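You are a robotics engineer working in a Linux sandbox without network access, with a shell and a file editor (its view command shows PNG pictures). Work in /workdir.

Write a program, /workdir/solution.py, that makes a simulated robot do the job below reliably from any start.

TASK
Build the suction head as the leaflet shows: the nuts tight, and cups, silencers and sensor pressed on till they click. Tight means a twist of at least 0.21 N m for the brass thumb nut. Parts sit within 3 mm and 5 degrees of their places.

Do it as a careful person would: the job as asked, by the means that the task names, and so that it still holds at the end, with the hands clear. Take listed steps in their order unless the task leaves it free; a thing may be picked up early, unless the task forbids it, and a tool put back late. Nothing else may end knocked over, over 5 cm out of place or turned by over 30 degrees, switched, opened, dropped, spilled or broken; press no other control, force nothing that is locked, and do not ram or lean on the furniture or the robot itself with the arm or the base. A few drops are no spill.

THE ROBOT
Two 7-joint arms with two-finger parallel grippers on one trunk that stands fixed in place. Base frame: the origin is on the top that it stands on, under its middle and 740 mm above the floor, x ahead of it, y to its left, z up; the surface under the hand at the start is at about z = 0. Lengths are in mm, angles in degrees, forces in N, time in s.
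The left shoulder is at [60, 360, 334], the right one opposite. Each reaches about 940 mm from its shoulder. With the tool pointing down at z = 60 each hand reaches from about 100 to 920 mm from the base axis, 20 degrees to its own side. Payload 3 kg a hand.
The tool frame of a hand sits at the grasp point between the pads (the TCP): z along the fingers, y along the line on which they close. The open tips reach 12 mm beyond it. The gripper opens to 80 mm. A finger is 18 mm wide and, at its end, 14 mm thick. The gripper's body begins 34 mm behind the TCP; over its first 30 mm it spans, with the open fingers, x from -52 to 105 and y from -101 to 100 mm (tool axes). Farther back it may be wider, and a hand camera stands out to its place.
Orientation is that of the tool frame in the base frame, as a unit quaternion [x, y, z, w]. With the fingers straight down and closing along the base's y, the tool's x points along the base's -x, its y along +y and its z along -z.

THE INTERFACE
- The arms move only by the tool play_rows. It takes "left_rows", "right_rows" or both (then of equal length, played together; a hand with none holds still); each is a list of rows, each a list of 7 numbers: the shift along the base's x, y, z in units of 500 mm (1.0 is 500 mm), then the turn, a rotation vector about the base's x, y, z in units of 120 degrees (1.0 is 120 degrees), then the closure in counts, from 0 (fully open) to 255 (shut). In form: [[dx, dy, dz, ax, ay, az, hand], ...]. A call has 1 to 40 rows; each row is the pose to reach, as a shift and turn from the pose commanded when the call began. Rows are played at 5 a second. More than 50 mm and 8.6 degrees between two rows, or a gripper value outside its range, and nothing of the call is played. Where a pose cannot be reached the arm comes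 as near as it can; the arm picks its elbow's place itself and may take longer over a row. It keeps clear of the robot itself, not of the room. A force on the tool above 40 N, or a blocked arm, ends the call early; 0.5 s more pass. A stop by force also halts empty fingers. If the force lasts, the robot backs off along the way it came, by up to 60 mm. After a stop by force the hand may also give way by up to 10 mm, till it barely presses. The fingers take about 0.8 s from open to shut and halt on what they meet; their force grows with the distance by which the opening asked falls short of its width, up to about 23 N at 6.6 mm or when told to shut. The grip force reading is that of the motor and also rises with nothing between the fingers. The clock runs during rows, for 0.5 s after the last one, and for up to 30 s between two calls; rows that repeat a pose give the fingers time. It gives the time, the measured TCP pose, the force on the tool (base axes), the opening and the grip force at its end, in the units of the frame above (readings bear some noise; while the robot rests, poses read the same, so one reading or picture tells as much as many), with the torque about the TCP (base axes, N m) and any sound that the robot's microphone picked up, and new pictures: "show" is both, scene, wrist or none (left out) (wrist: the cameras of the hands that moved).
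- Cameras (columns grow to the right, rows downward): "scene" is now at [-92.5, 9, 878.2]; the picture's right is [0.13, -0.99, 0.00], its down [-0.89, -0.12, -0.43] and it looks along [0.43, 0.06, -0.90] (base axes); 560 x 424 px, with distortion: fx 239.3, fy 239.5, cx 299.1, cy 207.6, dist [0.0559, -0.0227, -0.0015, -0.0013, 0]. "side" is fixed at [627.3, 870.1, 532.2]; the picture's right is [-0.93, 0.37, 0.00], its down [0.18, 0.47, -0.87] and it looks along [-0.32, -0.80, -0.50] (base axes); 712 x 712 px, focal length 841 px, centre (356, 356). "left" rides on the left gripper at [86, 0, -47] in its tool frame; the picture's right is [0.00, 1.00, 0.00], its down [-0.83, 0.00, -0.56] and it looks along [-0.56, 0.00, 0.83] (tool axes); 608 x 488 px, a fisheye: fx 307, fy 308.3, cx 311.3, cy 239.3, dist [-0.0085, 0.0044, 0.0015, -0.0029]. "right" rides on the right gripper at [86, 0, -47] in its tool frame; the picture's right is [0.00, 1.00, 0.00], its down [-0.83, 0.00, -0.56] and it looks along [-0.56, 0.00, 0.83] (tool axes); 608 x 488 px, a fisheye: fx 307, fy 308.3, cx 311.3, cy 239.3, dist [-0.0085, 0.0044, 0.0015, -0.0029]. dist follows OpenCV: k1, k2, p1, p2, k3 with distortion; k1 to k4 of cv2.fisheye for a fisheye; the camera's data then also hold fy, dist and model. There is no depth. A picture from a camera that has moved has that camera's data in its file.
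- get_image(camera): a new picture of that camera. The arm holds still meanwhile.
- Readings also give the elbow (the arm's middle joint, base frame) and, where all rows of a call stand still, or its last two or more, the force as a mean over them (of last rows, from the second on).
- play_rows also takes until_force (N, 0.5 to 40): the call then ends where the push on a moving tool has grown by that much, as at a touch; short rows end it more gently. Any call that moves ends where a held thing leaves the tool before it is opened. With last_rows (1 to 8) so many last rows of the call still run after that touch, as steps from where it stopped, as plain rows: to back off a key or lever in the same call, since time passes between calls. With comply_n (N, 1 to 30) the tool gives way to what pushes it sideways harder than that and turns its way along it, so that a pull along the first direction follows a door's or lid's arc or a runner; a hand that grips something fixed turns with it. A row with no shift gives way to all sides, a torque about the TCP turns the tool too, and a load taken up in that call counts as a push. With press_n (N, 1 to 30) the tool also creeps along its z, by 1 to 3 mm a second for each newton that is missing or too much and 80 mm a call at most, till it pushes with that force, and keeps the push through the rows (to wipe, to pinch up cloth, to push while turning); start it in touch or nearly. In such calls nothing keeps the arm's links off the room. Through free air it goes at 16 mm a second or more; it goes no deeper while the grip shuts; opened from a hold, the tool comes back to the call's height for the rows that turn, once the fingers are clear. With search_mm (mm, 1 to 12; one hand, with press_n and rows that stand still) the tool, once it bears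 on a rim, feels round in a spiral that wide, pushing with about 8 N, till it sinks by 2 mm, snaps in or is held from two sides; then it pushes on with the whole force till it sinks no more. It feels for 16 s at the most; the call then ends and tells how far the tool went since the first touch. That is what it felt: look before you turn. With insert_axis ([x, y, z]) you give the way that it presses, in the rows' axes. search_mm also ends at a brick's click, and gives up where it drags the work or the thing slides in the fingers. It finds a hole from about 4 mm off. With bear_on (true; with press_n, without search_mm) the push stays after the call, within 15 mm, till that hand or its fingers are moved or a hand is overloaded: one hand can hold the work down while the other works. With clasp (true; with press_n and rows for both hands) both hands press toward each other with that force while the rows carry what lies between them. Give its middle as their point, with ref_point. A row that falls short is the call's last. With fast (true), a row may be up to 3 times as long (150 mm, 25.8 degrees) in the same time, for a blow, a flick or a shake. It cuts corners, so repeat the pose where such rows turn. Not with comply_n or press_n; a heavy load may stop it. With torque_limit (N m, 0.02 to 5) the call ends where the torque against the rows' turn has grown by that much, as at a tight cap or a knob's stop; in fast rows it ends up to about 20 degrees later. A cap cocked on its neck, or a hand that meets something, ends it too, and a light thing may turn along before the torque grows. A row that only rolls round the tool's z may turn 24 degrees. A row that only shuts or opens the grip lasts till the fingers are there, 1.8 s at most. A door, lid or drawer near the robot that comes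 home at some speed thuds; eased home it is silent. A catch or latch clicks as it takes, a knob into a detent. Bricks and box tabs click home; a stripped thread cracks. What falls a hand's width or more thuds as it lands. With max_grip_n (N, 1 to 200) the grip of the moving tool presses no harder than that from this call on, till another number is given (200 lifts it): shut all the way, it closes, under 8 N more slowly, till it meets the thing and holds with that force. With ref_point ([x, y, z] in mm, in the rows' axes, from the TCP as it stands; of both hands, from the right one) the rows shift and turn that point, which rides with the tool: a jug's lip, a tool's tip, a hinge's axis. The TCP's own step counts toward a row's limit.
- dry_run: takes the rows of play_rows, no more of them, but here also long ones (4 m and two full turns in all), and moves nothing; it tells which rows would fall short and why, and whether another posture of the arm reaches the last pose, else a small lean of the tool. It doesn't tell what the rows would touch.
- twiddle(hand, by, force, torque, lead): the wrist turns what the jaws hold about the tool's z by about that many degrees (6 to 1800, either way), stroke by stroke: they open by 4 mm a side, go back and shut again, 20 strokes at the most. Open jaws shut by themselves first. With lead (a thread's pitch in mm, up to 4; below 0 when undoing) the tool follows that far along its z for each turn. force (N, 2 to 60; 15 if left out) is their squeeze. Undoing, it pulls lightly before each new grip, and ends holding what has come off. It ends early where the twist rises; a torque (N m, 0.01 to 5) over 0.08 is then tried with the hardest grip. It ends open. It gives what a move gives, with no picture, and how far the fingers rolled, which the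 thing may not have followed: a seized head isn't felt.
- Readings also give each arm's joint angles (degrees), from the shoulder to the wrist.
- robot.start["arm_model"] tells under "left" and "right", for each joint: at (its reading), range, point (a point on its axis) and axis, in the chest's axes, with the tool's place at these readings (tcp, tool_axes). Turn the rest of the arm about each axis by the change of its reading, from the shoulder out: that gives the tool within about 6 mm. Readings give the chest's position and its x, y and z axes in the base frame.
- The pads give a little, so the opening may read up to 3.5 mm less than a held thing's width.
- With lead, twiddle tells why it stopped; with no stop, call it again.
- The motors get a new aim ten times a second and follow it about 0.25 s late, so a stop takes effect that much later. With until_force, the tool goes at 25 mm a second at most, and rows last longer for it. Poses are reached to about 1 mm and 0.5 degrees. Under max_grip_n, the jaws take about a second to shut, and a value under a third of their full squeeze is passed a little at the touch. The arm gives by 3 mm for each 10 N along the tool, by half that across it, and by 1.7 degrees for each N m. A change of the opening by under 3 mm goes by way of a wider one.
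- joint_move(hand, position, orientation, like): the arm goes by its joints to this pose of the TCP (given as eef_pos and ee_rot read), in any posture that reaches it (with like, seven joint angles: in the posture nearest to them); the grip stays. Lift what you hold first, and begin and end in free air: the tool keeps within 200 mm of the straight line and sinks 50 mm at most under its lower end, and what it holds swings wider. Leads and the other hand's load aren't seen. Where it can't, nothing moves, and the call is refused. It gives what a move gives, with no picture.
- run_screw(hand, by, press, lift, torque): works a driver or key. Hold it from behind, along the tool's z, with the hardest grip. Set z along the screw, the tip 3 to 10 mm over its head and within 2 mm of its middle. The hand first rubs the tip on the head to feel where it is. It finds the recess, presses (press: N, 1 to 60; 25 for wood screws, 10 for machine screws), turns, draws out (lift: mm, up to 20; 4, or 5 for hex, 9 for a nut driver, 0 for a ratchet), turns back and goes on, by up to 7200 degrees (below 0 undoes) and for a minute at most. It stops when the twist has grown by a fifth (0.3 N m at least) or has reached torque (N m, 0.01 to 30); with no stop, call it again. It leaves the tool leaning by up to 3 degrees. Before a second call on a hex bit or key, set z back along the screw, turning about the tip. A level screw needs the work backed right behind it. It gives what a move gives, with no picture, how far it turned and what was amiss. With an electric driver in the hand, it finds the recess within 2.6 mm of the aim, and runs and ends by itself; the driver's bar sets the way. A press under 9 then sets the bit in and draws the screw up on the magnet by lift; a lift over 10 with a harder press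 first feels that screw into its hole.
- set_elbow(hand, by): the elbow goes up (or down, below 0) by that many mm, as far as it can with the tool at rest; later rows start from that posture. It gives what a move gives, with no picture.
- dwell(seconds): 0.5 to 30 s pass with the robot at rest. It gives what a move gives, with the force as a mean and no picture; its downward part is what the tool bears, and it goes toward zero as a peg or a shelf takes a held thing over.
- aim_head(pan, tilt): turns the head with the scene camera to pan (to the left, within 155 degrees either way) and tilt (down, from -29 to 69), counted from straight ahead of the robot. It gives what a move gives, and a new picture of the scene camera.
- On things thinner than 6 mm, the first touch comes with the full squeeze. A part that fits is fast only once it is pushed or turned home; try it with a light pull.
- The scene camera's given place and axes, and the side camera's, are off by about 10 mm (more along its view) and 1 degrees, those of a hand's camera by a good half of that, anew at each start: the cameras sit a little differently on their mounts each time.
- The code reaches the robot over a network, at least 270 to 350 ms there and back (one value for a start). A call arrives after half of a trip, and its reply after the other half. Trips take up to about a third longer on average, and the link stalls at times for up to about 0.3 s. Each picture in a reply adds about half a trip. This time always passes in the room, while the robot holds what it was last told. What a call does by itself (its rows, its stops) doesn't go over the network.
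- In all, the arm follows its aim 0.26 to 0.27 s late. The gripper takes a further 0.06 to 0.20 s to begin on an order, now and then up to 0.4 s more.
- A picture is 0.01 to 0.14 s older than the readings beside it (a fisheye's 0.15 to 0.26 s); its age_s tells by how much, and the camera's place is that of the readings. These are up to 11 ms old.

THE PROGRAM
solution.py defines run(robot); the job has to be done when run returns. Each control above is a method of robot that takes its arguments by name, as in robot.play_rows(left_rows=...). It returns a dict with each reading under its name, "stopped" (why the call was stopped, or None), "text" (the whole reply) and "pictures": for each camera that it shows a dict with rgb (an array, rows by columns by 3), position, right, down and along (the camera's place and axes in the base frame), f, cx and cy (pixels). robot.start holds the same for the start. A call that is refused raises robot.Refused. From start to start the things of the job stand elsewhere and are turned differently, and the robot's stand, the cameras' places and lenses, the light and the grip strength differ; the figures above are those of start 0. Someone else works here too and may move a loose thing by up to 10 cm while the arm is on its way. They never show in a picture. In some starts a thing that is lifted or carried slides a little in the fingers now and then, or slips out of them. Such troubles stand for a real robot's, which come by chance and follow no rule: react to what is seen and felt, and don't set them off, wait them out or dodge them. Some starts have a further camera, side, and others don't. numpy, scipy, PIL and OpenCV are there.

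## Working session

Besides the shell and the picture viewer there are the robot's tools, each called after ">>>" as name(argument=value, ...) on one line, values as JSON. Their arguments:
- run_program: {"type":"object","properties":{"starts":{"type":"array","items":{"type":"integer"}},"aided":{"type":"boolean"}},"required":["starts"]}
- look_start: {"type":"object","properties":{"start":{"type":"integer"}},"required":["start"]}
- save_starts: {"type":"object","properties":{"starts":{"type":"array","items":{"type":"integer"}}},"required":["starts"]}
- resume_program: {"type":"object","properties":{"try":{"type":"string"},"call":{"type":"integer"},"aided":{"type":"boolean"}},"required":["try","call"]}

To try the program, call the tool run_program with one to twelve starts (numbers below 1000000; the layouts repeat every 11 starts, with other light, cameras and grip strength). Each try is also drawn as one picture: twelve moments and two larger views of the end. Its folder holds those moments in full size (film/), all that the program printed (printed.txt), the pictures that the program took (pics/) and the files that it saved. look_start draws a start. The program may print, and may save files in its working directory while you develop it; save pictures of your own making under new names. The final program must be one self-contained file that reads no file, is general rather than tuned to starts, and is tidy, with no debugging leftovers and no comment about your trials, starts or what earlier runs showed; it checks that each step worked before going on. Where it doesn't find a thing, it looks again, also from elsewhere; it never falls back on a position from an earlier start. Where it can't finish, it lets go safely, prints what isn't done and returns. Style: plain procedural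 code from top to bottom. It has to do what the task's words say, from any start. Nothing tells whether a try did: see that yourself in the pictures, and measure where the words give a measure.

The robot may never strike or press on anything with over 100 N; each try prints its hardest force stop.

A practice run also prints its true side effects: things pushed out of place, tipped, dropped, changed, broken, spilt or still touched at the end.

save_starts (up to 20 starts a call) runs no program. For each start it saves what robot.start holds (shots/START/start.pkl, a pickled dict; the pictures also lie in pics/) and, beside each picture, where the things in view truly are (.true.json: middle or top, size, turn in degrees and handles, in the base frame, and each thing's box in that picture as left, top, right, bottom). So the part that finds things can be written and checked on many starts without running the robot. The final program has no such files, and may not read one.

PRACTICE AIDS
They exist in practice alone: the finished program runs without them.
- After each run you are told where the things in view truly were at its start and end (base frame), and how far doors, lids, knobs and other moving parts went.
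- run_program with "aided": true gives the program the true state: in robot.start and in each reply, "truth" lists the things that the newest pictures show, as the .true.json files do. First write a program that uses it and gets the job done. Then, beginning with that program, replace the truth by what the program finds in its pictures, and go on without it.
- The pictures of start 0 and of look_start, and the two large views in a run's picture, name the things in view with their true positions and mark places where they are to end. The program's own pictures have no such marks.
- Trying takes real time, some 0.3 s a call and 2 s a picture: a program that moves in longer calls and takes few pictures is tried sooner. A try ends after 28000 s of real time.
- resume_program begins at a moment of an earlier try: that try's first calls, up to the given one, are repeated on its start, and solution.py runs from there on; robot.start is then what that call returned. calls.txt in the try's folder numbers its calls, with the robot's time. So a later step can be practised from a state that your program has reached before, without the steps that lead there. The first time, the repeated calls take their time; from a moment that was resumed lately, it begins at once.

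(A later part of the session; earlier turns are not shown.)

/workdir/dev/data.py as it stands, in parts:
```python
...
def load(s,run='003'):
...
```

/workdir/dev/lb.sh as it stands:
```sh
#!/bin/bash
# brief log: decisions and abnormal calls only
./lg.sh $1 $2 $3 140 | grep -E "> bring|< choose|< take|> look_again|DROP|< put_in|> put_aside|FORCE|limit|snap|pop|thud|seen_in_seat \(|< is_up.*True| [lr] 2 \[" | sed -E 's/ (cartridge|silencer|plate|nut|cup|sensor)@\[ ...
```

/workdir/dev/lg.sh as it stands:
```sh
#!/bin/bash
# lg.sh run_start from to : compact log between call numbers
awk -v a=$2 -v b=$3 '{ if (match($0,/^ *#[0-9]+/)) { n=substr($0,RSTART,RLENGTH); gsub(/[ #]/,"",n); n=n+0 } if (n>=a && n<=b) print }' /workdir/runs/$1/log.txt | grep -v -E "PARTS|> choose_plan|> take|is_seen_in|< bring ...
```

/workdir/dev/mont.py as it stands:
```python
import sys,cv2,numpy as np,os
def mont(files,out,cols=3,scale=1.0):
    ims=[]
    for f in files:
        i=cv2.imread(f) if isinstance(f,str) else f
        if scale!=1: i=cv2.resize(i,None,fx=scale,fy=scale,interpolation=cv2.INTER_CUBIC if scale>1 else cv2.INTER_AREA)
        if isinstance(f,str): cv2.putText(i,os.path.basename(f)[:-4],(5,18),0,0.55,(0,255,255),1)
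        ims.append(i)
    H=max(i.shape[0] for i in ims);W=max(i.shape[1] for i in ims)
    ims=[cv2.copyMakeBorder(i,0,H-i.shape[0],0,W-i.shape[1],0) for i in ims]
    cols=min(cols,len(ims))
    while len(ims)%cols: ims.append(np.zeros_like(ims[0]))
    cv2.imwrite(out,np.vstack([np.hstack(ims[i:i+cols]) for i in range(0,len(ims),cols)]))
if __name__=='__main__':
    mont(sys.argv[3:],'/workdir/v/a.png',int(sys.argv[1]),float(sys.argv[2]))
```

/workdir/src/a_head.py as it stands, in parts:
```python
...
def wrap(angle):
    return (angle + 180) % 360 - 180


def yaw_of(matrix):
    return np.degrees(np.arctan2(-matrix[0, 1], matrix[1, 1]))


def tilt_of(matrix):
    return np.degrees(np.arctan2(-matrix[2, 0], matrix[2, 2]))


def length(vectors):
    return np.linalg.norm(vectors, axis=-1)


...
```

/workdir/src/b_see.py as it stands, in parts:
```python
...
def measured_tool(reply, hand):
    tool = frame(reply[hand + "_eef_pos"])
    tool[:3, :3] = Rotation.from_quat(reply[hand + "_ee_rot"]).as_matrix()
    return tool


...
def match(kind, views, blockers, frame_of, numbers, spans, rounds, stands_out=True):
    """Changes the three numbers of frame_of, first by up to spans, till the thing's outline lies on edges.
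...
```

```bash
cd /workdir/dev; python t21.py 026 | sed -E 's/(car|sil|pla|nut|cup|sen)\(/(/g' | cut -c1-150
```

```text
== 026_start220
39 cartridge 4 MISS 
83 LEFT cartridge 1   
115 plate 2 (-105,225,32 t90) (207,-305,32 t90) (194,-386,32 t90) (194,-399,32 t90) (148,-441,32 t90) (129,-479,32 t90) (107,-517,32 t90) (127,-500,32
300 LEFT plate 1   
400 nut 20 (-166,-16,8) IN#422 
446 cup 8 (-229,142,16) 
458 cup 9 (-230,142,16) IN#477 
485 cup 2 MISS (-101,343,24) IN#511 
612 sensor 14 (-92,-266,10 t90) (-43,-479,10 t90) (272,-321,22) IN#658 
== 026_start221
29 cartridge 18 (-96,-201,21) IN#48 
85 cartridge 5 (105,-210,7 t90) (195,-378,21) IN#114 
120 silencer 12 MISS (-186,-227,16) IN#137 
208 silencer 6 MISS (-51,127,70 t90) MISS (85,-225,16 t180) (189,-380,12 t90) (191,-433,16) IN#329 
337 plate 1 (19,-194,31) IN#366 
375 plate 0 IN#388 
454 nut 10 (-173,-134,8) IN#477 
508 cup 6 (-114,-100,15 t180) (194,-331,16 t67) (192,-379,16) 
546 cup 2 (-168,-112,15 t180) (-185,-99,15 t180) (194,-318,18 t84) (194,-382,16) IN#606 
700 cup 0 MISS (-280,371,16) (134,220,16) IN#739 
782 LEFT cup 1   
789 sensor 1 (-180,-21,10 t90) 
807 sensor 5 (149,-373,10 t90) (155,-440,22) IN#836 
== 026_start222
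33 cartridge 6 (-15,-104,65 t90) (270,500,7 t90) (204,498,21) IN#77 
95 cartridge 3 (77,-123,7 t90) NOPLAN (77,-123,7 t90) NOPLAN 
105 LEFT cartridge 1   
110 silencer 11 (130,-283,16) 
126 silencer 0 (96,3,76 t90) (216,-300,16) IN#161 
166 plate 4 (36,-244,32 t90) (33,-240,32 t90) (230,-285,32 t90) (230,-307,32 t90) (233,-306,32 t90) (251,-357,32 t90) (251,-399,32 t90) (253,-441,32 t
291 plate 2 (207,-396,32 t90) (252,-358,32 t90) (252,-399,32 t90) 
335 plate 5 (252,-399,32 t90) (252,-439,32 t90) 
372 LEFT plate 2   
419 cup 0 (-21,512,16) IN#442 
462 cup 2 (208,389,16) IN#484 
489 cup 9 (-130,286,16 t67) (205,439,16 t67) (202,443,16 t67) (193,496,16) (195,493,16) IN#540 
587 cup 16 (149,-276,16 t67) (129,-521,16) IN#613 
620 sensor 0 (-107,0,10 t90) (122,-259,10 t90) 
651 sensor 2 (128,-486,10 t90) (164,-262,22) (192,-262,10 t90) 
694 sensor 3 (133,-555,10 t90) 
707 sensor 16 (135,-550,10 t90) (146,-499,22) 
729 sensor 8  
735 LEFT sensor 1   
== 026_start223
20 cartridge 13 (110,-335,7 t90) (214,-522,21) IN#50 
57 cartridge 0 IN#73 
79 silencer 3 (-26,30,74) IN#103 
111 silencer 1 (0,12,70 t90) 
127 silencer 10 MISS (62,52,70 t90) MISS (14,-157,70 t90) MISS (-45,127,70 t90) MISS (61,-30,70 t90) MISS 
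325 LEFT silencer 1   
345 plate 4 (-117,132,31) IN#364 
408 nut 3 (89,63,7 t180) NOPLAN (162,318,8) (304,308,13 t90) (273,360,8) 
455 nut 2 (246,386,7 t180) (247,394,8) IN#489 
504 nut 3 (-144,141,13 t90) (197,-340,13 t90) (161,-445,7 t180) (184,-362,8) IN#577 
577 LEFT nut 1   
637 cup 1 (0,4,74) IN#663 
757 cup 0 (-14,11,76 t84) (-191,101,16 t67) (188,-339,16) IN#812 
818 sensor 5 (-82,-14,80) IN#842 
== 026_start224
29 cartridge 3 MISS (-29,-493,21) IN#52 
114 cartridge 1 (106,109,7 t90) NOPLAN (106,109,7 t90) NOPLAN (100,171,16) (106,109,7 t90) (215,459,7 t90) (174,499,21) IN#172 
178 silencer 8 (-189,-280,16) 
193 silencer 2 (-266,118,12 t90) (174,-403,12 t90) (172,-457,16) IN#244 
251 silencer 4 (44,-30,74) IN#266 
275 plate 3 MISS (41,-224,31) 
313 plate 5 MISS (-317,-42,31) NOPLAN (-282,55,31) MISS (-317,-42,31) NOPLAN 
351 LEFT plate 2   
456 sensor 4 (-192,-239,10 t90) (173,-399,22) IN#491 
== 026_start226
19 cup 2 (-83,-166,21) 
33 cartridge 3 (-142,13,21) IN#58 
68 cartridge 1 IN#83 
89 silencer 4 MISS (-107,-234,16) IN#118 
186 silencer 1 (32,22,70 t90) (85,-518,12 t90) 
218 silencer 5 (-35,-483,12 t90) (58,-519,16) 
247 silencer 2 (26,34,74) IN#273 
280 plate 6 (123,-220,32 t90) (98,-495,32 t90) (88,-533,32 t90) (87,-513,32 t90) (88,-493,32 t90) (57,-544,32 t90) 
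372 plate 4 (56,-539,32 t90) (77,-523,32 t90) (79,-500,32 t90) (61,-541,32 t90) (78,-523,32 t90) (74,-503,32 t90) 
465 plate 5 (79,-503,32 t90) 
488 LEFT plate 2   
507 cup 5 (-134,82,16 t67) (-99,484,16) IN#551 
559 cup 5 (26,20,74) (-151,182,16) IN#591 
664 cup 15 (198,494,16) IN#682 
689 cup 23 (127,335,16) IN#708 
730 sensor 13 (101,-319,10 t90) (265,-423,22) IN#761 
== 026_start227
29 cartridge 3 (107,-154,7 t90) (196,-340,7 t90) (174,-399,21) IN#73 
80 cartridge 0 IN#92 
110 silencer 3 (-9,-30,74) (2,-86,74) IN#138 
146 plate 1 (-144,184,31) IN#164 
173 plate 0 (-186,-147,31) (-185,-158,31) IN#200 
222 nut 4 (73,134,8) (174,399,8) 
245 nut 3 (47,202,8) 
367 LEFT nut 4   
444 cup 14 (-300,237,16) NOPLAN (68,237,16) IN#512 
681 LEFT cup 1   
686 sensor 2 (-106,-58,10 t90) (213,359,10 t90) (215,418,10 t90) 
727 sensor 2 (212,353,10 t90) (215,419,10 t90) (194,479,22) IN#768 
== 026_start228
30 cartridge 14 (-16,-464,7 t90) (-45,-519,21) IN#55 
63 cartridge 2 (72,11,71 t90) (235,-399,21) IN#95 
102 silencer 5 (109,-299,16) IN#120 
125 silencer 9 (75,-254,12 t90) (172,-400,12 t90) (134,-463,16) IN#170 
175 plate 15 (148,-193,31) IN#193 
199 plate 5 MISS (97,214,31) (133,205,32 t90) (155,252,32 t90) (106,200,32 t90) (147,215,32 t90) (158,167,31) IN#282 
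322 nut 12 (-173,71,8) IN#342 
351 nut 1 (-115,-79,8) IN#378 
383 cup 8 (193,453,16) IN#401 
457 cup 1 MISS (-118,191,16) IN#481 
492 cup 3 (104,323,15 t180) (213,371,16 t67) (216,419,16) IN#535 
577 sensor 2 (-166,38,10 t90) (-3,296,18 t90) (213,373,10 t90) (215,439,22) IN#644 
== 026_start229
19 cartridge 9 (138,-72,7 t90) (215,-302,7 t90) (252,-340,7 t90) 
59 cartridge 3 (203,-307,7 t90) (275,-400,21) IN#88 
98 cartridge 1 IN#114 
160 silencer 1 IN#174 
180 plate 1 (-19,250,32 t90) (178,487,32 t90) (290,474,32 t90) (179,486,32 t90) (289,477,32 t90) (178,486,32 t90) (289,475,32 t90) (179,485,32 t90) (2
406 LEFT plate 2   
424 cup 4 (-174,365,16) IN#444 
452 cup 5 (139,259,16) IN#472 
478 cup 9 (118,170,16 t67) (114,220,16) IN#507 
582 sensor 2 MISS 
623 LEFT sensor 1   
== 026_start230
28 cartridge 14 (-128,-459,7 t90) (16,-520,21) IN#56 
63 cartridge 2 IN#75 
105 silencer 3 (-5,30,74) IN#123 
128 plate 2 (90,-456,31) 
142 plate 2 (28,-215,32 t90) (116,-433,32 t90) (96,-453,32 t90) (72,-473,32 t90) (-14,-507,32 t90) (54,-493,32 t90) (94,-450,32 t90) (75,-473,32 t90) 
351 LEFT plate 2   
405 cup 1 (147,409,16) (152,294,16) 
437 cup 1 MISS (-41,264,16 t67) (175,482,16) (175,339,16) (174,340,16) 
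495 cup 1 (1,57,74) (60,63,74 t67) (210,381,16) IN#542 
571 cup 6 (-94,224,15 t180) (170,480,18 t84) (213,498,16) IN#609 
614 cup 16 (-161,181,16) IN#632 
673 cup 2 (59,-110,16) NOPLAN (59,-110,16) NOPLAN 
684 LEFT cup 1   
704 sensor 11 (78,-247,10 t90) (-141,-520,22) IN#731 
```

```bash
cd /workdir/dev; ./lb.sh 026_start227 245 368 22; echo; ./lg.sh 026_start227 449 499 170 | grep -v "^#[0-9]* t" | sed -E 's/hand would fall short: row [0-9 ]*//; s/the arm would meet//' | cut -c1-120 | awk '{k=$0; sub(/^#[0-9]+ /,"",k); gsub(/[0-9.]+/,"",k); if (k!=p) print; p=k}' | head -20
```

```text
#245 t749 l 2 [540.1 399.7 20.4] 30.4 -0.0 op 25.6
< take grip(held [0.2 0.0 20.4]) nut@[540.1 399.4 8.0] s0.68
DROP nut 20 17
#247 t756 l 2 [366.2 115.9 111.0] -49.5 0.0 op 0.0
#248 t757 l 2 [366.2 115.9 111.0] -49.5 0.0 op 35.0
> seen_in_seat () nut@[333.0 116.1 70.0] 10
< seen_in_seat (0.00 3.50) 
> seen_in_seat ( ) nut@[333.0 116.1 70.0] 10
< seen_in_seat (0.02 8.00) 
> look_again
< put_in None 
> bring nut@[412.9 202.5 8.0] s0.69
< (left table grip [414.5 205.1 19.5 240.0 -20.0] end [538.5 402.7 19.5 300.0 -20.0]) 
> look_again nut@[409.8 211.7 8.0] s0.69
< take None nut@[409.8 211.7 8.0] s0.69
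> bring nut@[412.3 202.4 8.0] s0.62
< (left table grip [413.8 205.1 19.5 240.0 -20.0] end [538.5 402.7 19.5 300.0 -20.0]) 
> look_again nut@[409.8 211.9 8.0] s0.62
< take None nut@[409.8 211.9 8.0] s0.62
> bring nut@[412.6 202.5 8.0] s0.63
< (left table grip [414.2 205.1 19.5 240.0 -20.0] end [538.5 402.7 19.5 300.0 -20.0]) 
> look_again nut@[405.4 205.9 8.0] s0.63

< look_again None 
< put_aside None 
> bring cup@[64.7 238.0 16.5] s0.71 cup@[333.0 0.1 82.0]
#452 right (row 15:  the robot's body; short by 46.0 mm and 0.0 degrees; another posture of the arm reaches
#455 right (row 14:  the robot's body; short by 16.0 mm and 0.0 degrees; another posture of the arm reac
#456 right (row 15:  the robot's body; short by 46.0 mm and 0.0 degrees; another posture of the arm r
#457 left (row 24:  the robot's body; short by 58.0 mm and 11.0 degrees; no clear posture reaches the la
#458 left (row 27:  the robot's body; short by 45.0 mm and 1.0 degrees; no clear posture reaches the last p
#459 right (row 15:  the robot's body; short by 38.0 mm and 0.0 degrees; another posture of the arm reac
#460 left (row 24:  the robot's body; short by 70.0 mm and 14.0 degrees; no clear posture reaches the la
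#461 left (row 11:  the robot's body; short by 10.0 mm and 0.0 degrees; no clear posture rea
#462 right (row 15:  the robot's body; short by 46.0 mm and 0.0 degrees; another posture of the arm reac
#463 left (row 10:  the robot's body; short by 10.0 mm and 3.0 degrees; no clear
#464 left (row 24:  the robot's body; short by 48.0 mm and 1.0 degrees; no clear posture reaches the last pose
#465 left (row 10:  the robot's body; short by 6.0 mm and 2.0 degrees; 
#466 left (row 13:  the robot's body; short by 14.0 mm and 0.0 degrees; no clear posture reaches the las
#467 right (row 14:  the robot's body; short by 16.0 mm and 0.0 degrees; another posture of the ar
#468 right (row 14:  the robot's body; short by 51.0 mm and 0.0 degrees; no clear posture re
#469 right (row 11:  the other arm; short by 22.0 mm and 18.0 
#470 right (row 10:  the other arm; short by 4.0 mm and 3.0 degre
```

```bash
cd /workdir/dev; grep -H -A3 -E "choose_plan plan\(.* grip \[(5|6|7)[0-9]\.[0-9], 2[34][0-9]\." ../runs/*/log.txt | sed 's/.*runs.//; s/.log.txt//' | cut -c1-170 | head -12; python - <<'E'
from lib import *
import re
C=pickle.load(open('/workdir/runs/026_start227/calls.pkl','rb'))
L={int(m.group(1)):m.group(2) for l in open('/workdir/runs/026_start227/log.txt') for m in [re.match(r' *#(\d+) \w+ hand would fall short: (.*)',l)] if m}
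k=0
for n,name,kw,r in C:
    if name=='dry_run' and 570<n<681:
        h=list(kw)[0][:-5];T=measured_tool(last,h);P=[]
        for row in kw[h+'_rows']:
            M=T.copy();M[:3,3]+=np.array(row[:3])*500;M[:3,:3]=Rotation.from_rotvec(np.array(row[3:6])*120,degrees=True).as_matrix()@T[:3,:3];P.append(np.array([*M[:3,3],yaw_of(M),wrap(tilt_of(M)-180)]))
        g=int(np.argmin([length(p[:3]-(64,238,25)) for p in P]));t=L.get(n,'OK');m=re.match(r'row ([\d ]*)\(row \d+: (.*?); short by (\S+) mm and (\S+) deg.{6}(.{0,7})',t)
        k+=1
        if m and k<45 and (h=='left' or k%4==0): print(n,h[0],P[g][3:].round(),'grip row',g+1,'first short',m.group(1).split()[0],m.group(2)[-9:],m.group(3),m.group(4),m.group(5))
    elif name not in('get_image','dry_run'): last=r
E
```

```text
(no output)
```

```bash
cd /workdir/dev; grep -H -A3 -E "> bring +cup@\[(5|6|7)[0-9]\.[0-9], 2[34][0-9]\." ../runs/*/log.txt | grep bring | sed 's/.*runs.//; s/.log.txt//' | cut -c1-100; ./lg.sh 026_start227 560 700 120 | grep -v "^#" | head -30; cat > dr.py <<'E'
from lib import *
import re
d,a,b=sys.argv[1],int(sys.argv[2]),int(sys.argv[3]);c=[float(x) for x in sys.argv[4:7]]
C=pickle.load(open('/workdir/runs/%s/calls.pkl'%d,'rb'))
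L={int(m.group(1)):m.group(2) for l in open('/workdir/runs/%s/log.txt'%d) for m in [re.match(r' *#(\d+) \w+ hand would fall short: (.*)',l)] if m}
for n,name,kw,r in C:
    if name=='dry_run' and a<=n<=b:
        h=list(kw)[0][:-5];T=measured_tool(last,h);P=[]
        for row in kw[h+'_rows']:
            M=T.copy();M[:3,3]+=np.array(row[:3])*500;M[:3,:3]=Rotation.from_rotvec(np.array(row[3:6])*120,degrees=True).as_matrix()@T[:3,:3];P.append(np.array([*M[:3,3],yaw_of(M),wrap(tilt_of(M)-180)]))
        g=int(np.argmin([length(p[:3]-c) for p in P]));t=L.get(n,'OK');m=re.match(r'row ([\d ]*)\(row \d+: (.*?); short by (\S+) mm and (\S+) deg.{0,6}(.{0,2})',t)
        print(h[0],'%d/%d'%tuple(P[g][3:].round()),*(('%+d'%(int(m.group(1).split()[0])-g-1),m.group(2)[-4:],m.group(3)[:-2],m.group(5)) if m else [t[:12]]),end=' | ')
    elif name not in('get_image','dry_run'): last=r
E
python dr.py 026_start227 450 500 64 238 25
```

```text
022_start117:> bring  cup@[64.5, 238.3, 16.5] s0.63 cup@[332.7, -0.1, 82.0]
022_start117:> bring  cup@[64.5, 238.3, 16.5] s0.63 cup@[396.7, -0.2, 82.0]
022_start117:> bring  cup@[64.5, 238.3, 16.5] s0.63 cup@[396.7, -0.2, 82.0]
022_start117:> bring  cup@[64.5, 238.3, 16.5] s0.63 cup@[396.7, -0.2, 82.0]
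026_start227:> bring  cup@[64.7, 238.0, 16.5] s0.71 cup@[333.0, 0.1, 82.0]
026_start227:> bring  cup@[64.7, 238.0, 16.5] s0.71 cup@[333.0, 0.1, 82.0]
026_start227:> bring  cup@[64.7, 238.0, 16.5] s0.71 cup@[397.0, 0.0, 82.0]
026_start227:> bring  cup@[64.7, 238.0, 16.5] s0.71 cup@[333.0, -57.9, 82.0]
026_start227:> bring  cup@[64.7, 238.0, 16.5] s0.71 cup@[397.0, -58.0, 82.0]
< choose_plan None cpu 22.4 
< bring False cpu 22.4 
> bring cup@[472.8 173.5 16.5] s0.75 cup@[397.0 0.0 82.0]
< choose_plan plan(left seat grip [472.8 173.5 27.0 240.0 0.0] end [397.0 0.0 92.5 225.0 0.0]) cpu 1.5 
< take grip(held [0.6 0.0 26.8]) cup@[472.9 173.5 16.5] s0.75
> put_in left grip(held [0.6 0.0 26.8]) cup@[397.0 0.0 82.0] [396.6 -0.3 92.3 225.0 0.0]
> press_in left cup [396.6 -0.3 92.3 225.0 0.0]
< press_in True 
> seen_in_seat () cup@[397.0 0.0 82.0] 0
< seen_in_seat (0.59 -1.40) 
< put_in True 
> bring cup@[64.7 238.0 16.5] s0.71 cup@[333.0 -57.9 82.0]
< choose_plan None cpu 22.6 
< bring False cpu 22.6 
> bring cup@[192.0 101.8 16.5] s0.75 cup@[333.0 -57.9 82.0]
< choose_plan plan(right seat grip [192.0 101.8 27.0 90.0 0.0] end [333.0 -57.9 92.5 60.0 0.0]) cpu 1.7 
< take grip(held [0.2 0.0 27.6]) cup@[192.0 101.8 16.5] s0.75
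> put_in right grip(held [0.2 0.0 27.6]) cup@[333.0 -57.9 82.0] [333.1 -57.8 93.1 60.0 0.0]
> press_in right cup [333.1 -57.8 93.1 60.0 0.0]
< press_in True 
> seen_in_seat () cup@[333.0 -57.9 82.0] 0
< seen_in_seat (0.65 -1.40) 
< put_in True 
> bring cup@[64.7 238.0 16.5] s0.71 cup@[397.0 -58.0 82.0]
< choose_plan None cpu 21.8 
< bring False cpu 21.8 
> make_room cup@[64.7 238.0 16.5] s0.71
< make_room False cpu 1.7 
LEFT cup 1
> bring sensor@[240.3 -57.8 22.5] s0.67 sensor@[279.0 0.1 65.5]
r 90/-20 row 15, 16,  | r 90/-20 row 15, 16,  | r 105/-20 row 15, 16,  | r 105/-20 row 14, 15,  | r 90/-20 row 15, 16,  | l -90/55 row 24, 25,  | l -90/60 row 27, 28,  | r 90/-20 row 15, 16,  | l -90/55 row 24, 25,  | l -90/60 row 11, 12,  | r 105/-20 row 15, 16,  | l -105/55 row 10, 11,  | l -75/55 row 24, 25,  | l -105/60 row 10, 11,  | l -90/50 row 13, 25,  | r 105/-20 row 14, 15,  | r -105/55 row 14, 15,  | r -90/50 row 11, 12,  | r -75/55 row 10, 11,  | l -75/50 row 12, 13,  | r -105/60 row 14, 15,  | l -105/50 row 11, 12,  | l -90/50 row 12, 13,  | r -75/50 row 10, 11,  | r -90/50 row 11, 12,  | r 92/-10 row 13, 14,  | r 90/-10 row 13, 14,  | r 94/-10 row 13, 14,  | r 96/-10 row 13, 14,  | r 90/-3 row 13, 14,  | r 92/-3 row 13, 14,  | r 94/-3 row 13, 14,  | r 96/-3 row 13, 14,  | l -90/55 row 24, 26,  | l -100/55 row 11, 12,  | l -90/55 row 24, 25,  | l -110/55 row 10, 11,  | r 90/-15 row 14, 15,  | r 90/-15 row 14, 15,  | r 110/-15 row 14, 15,  | r -110/55 row 13, 14,  | r -100/55 row 15, 16,  | r 70/-15 row 13, 14,  | r -100/55 row 15, 16,  | r -130/45 row 15, 16,  | r -120/45 row 10, 11,  | l -50/45 row 11, 12,  | r -130/45 row 15, 16,  | l -120/0 OK | 
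```

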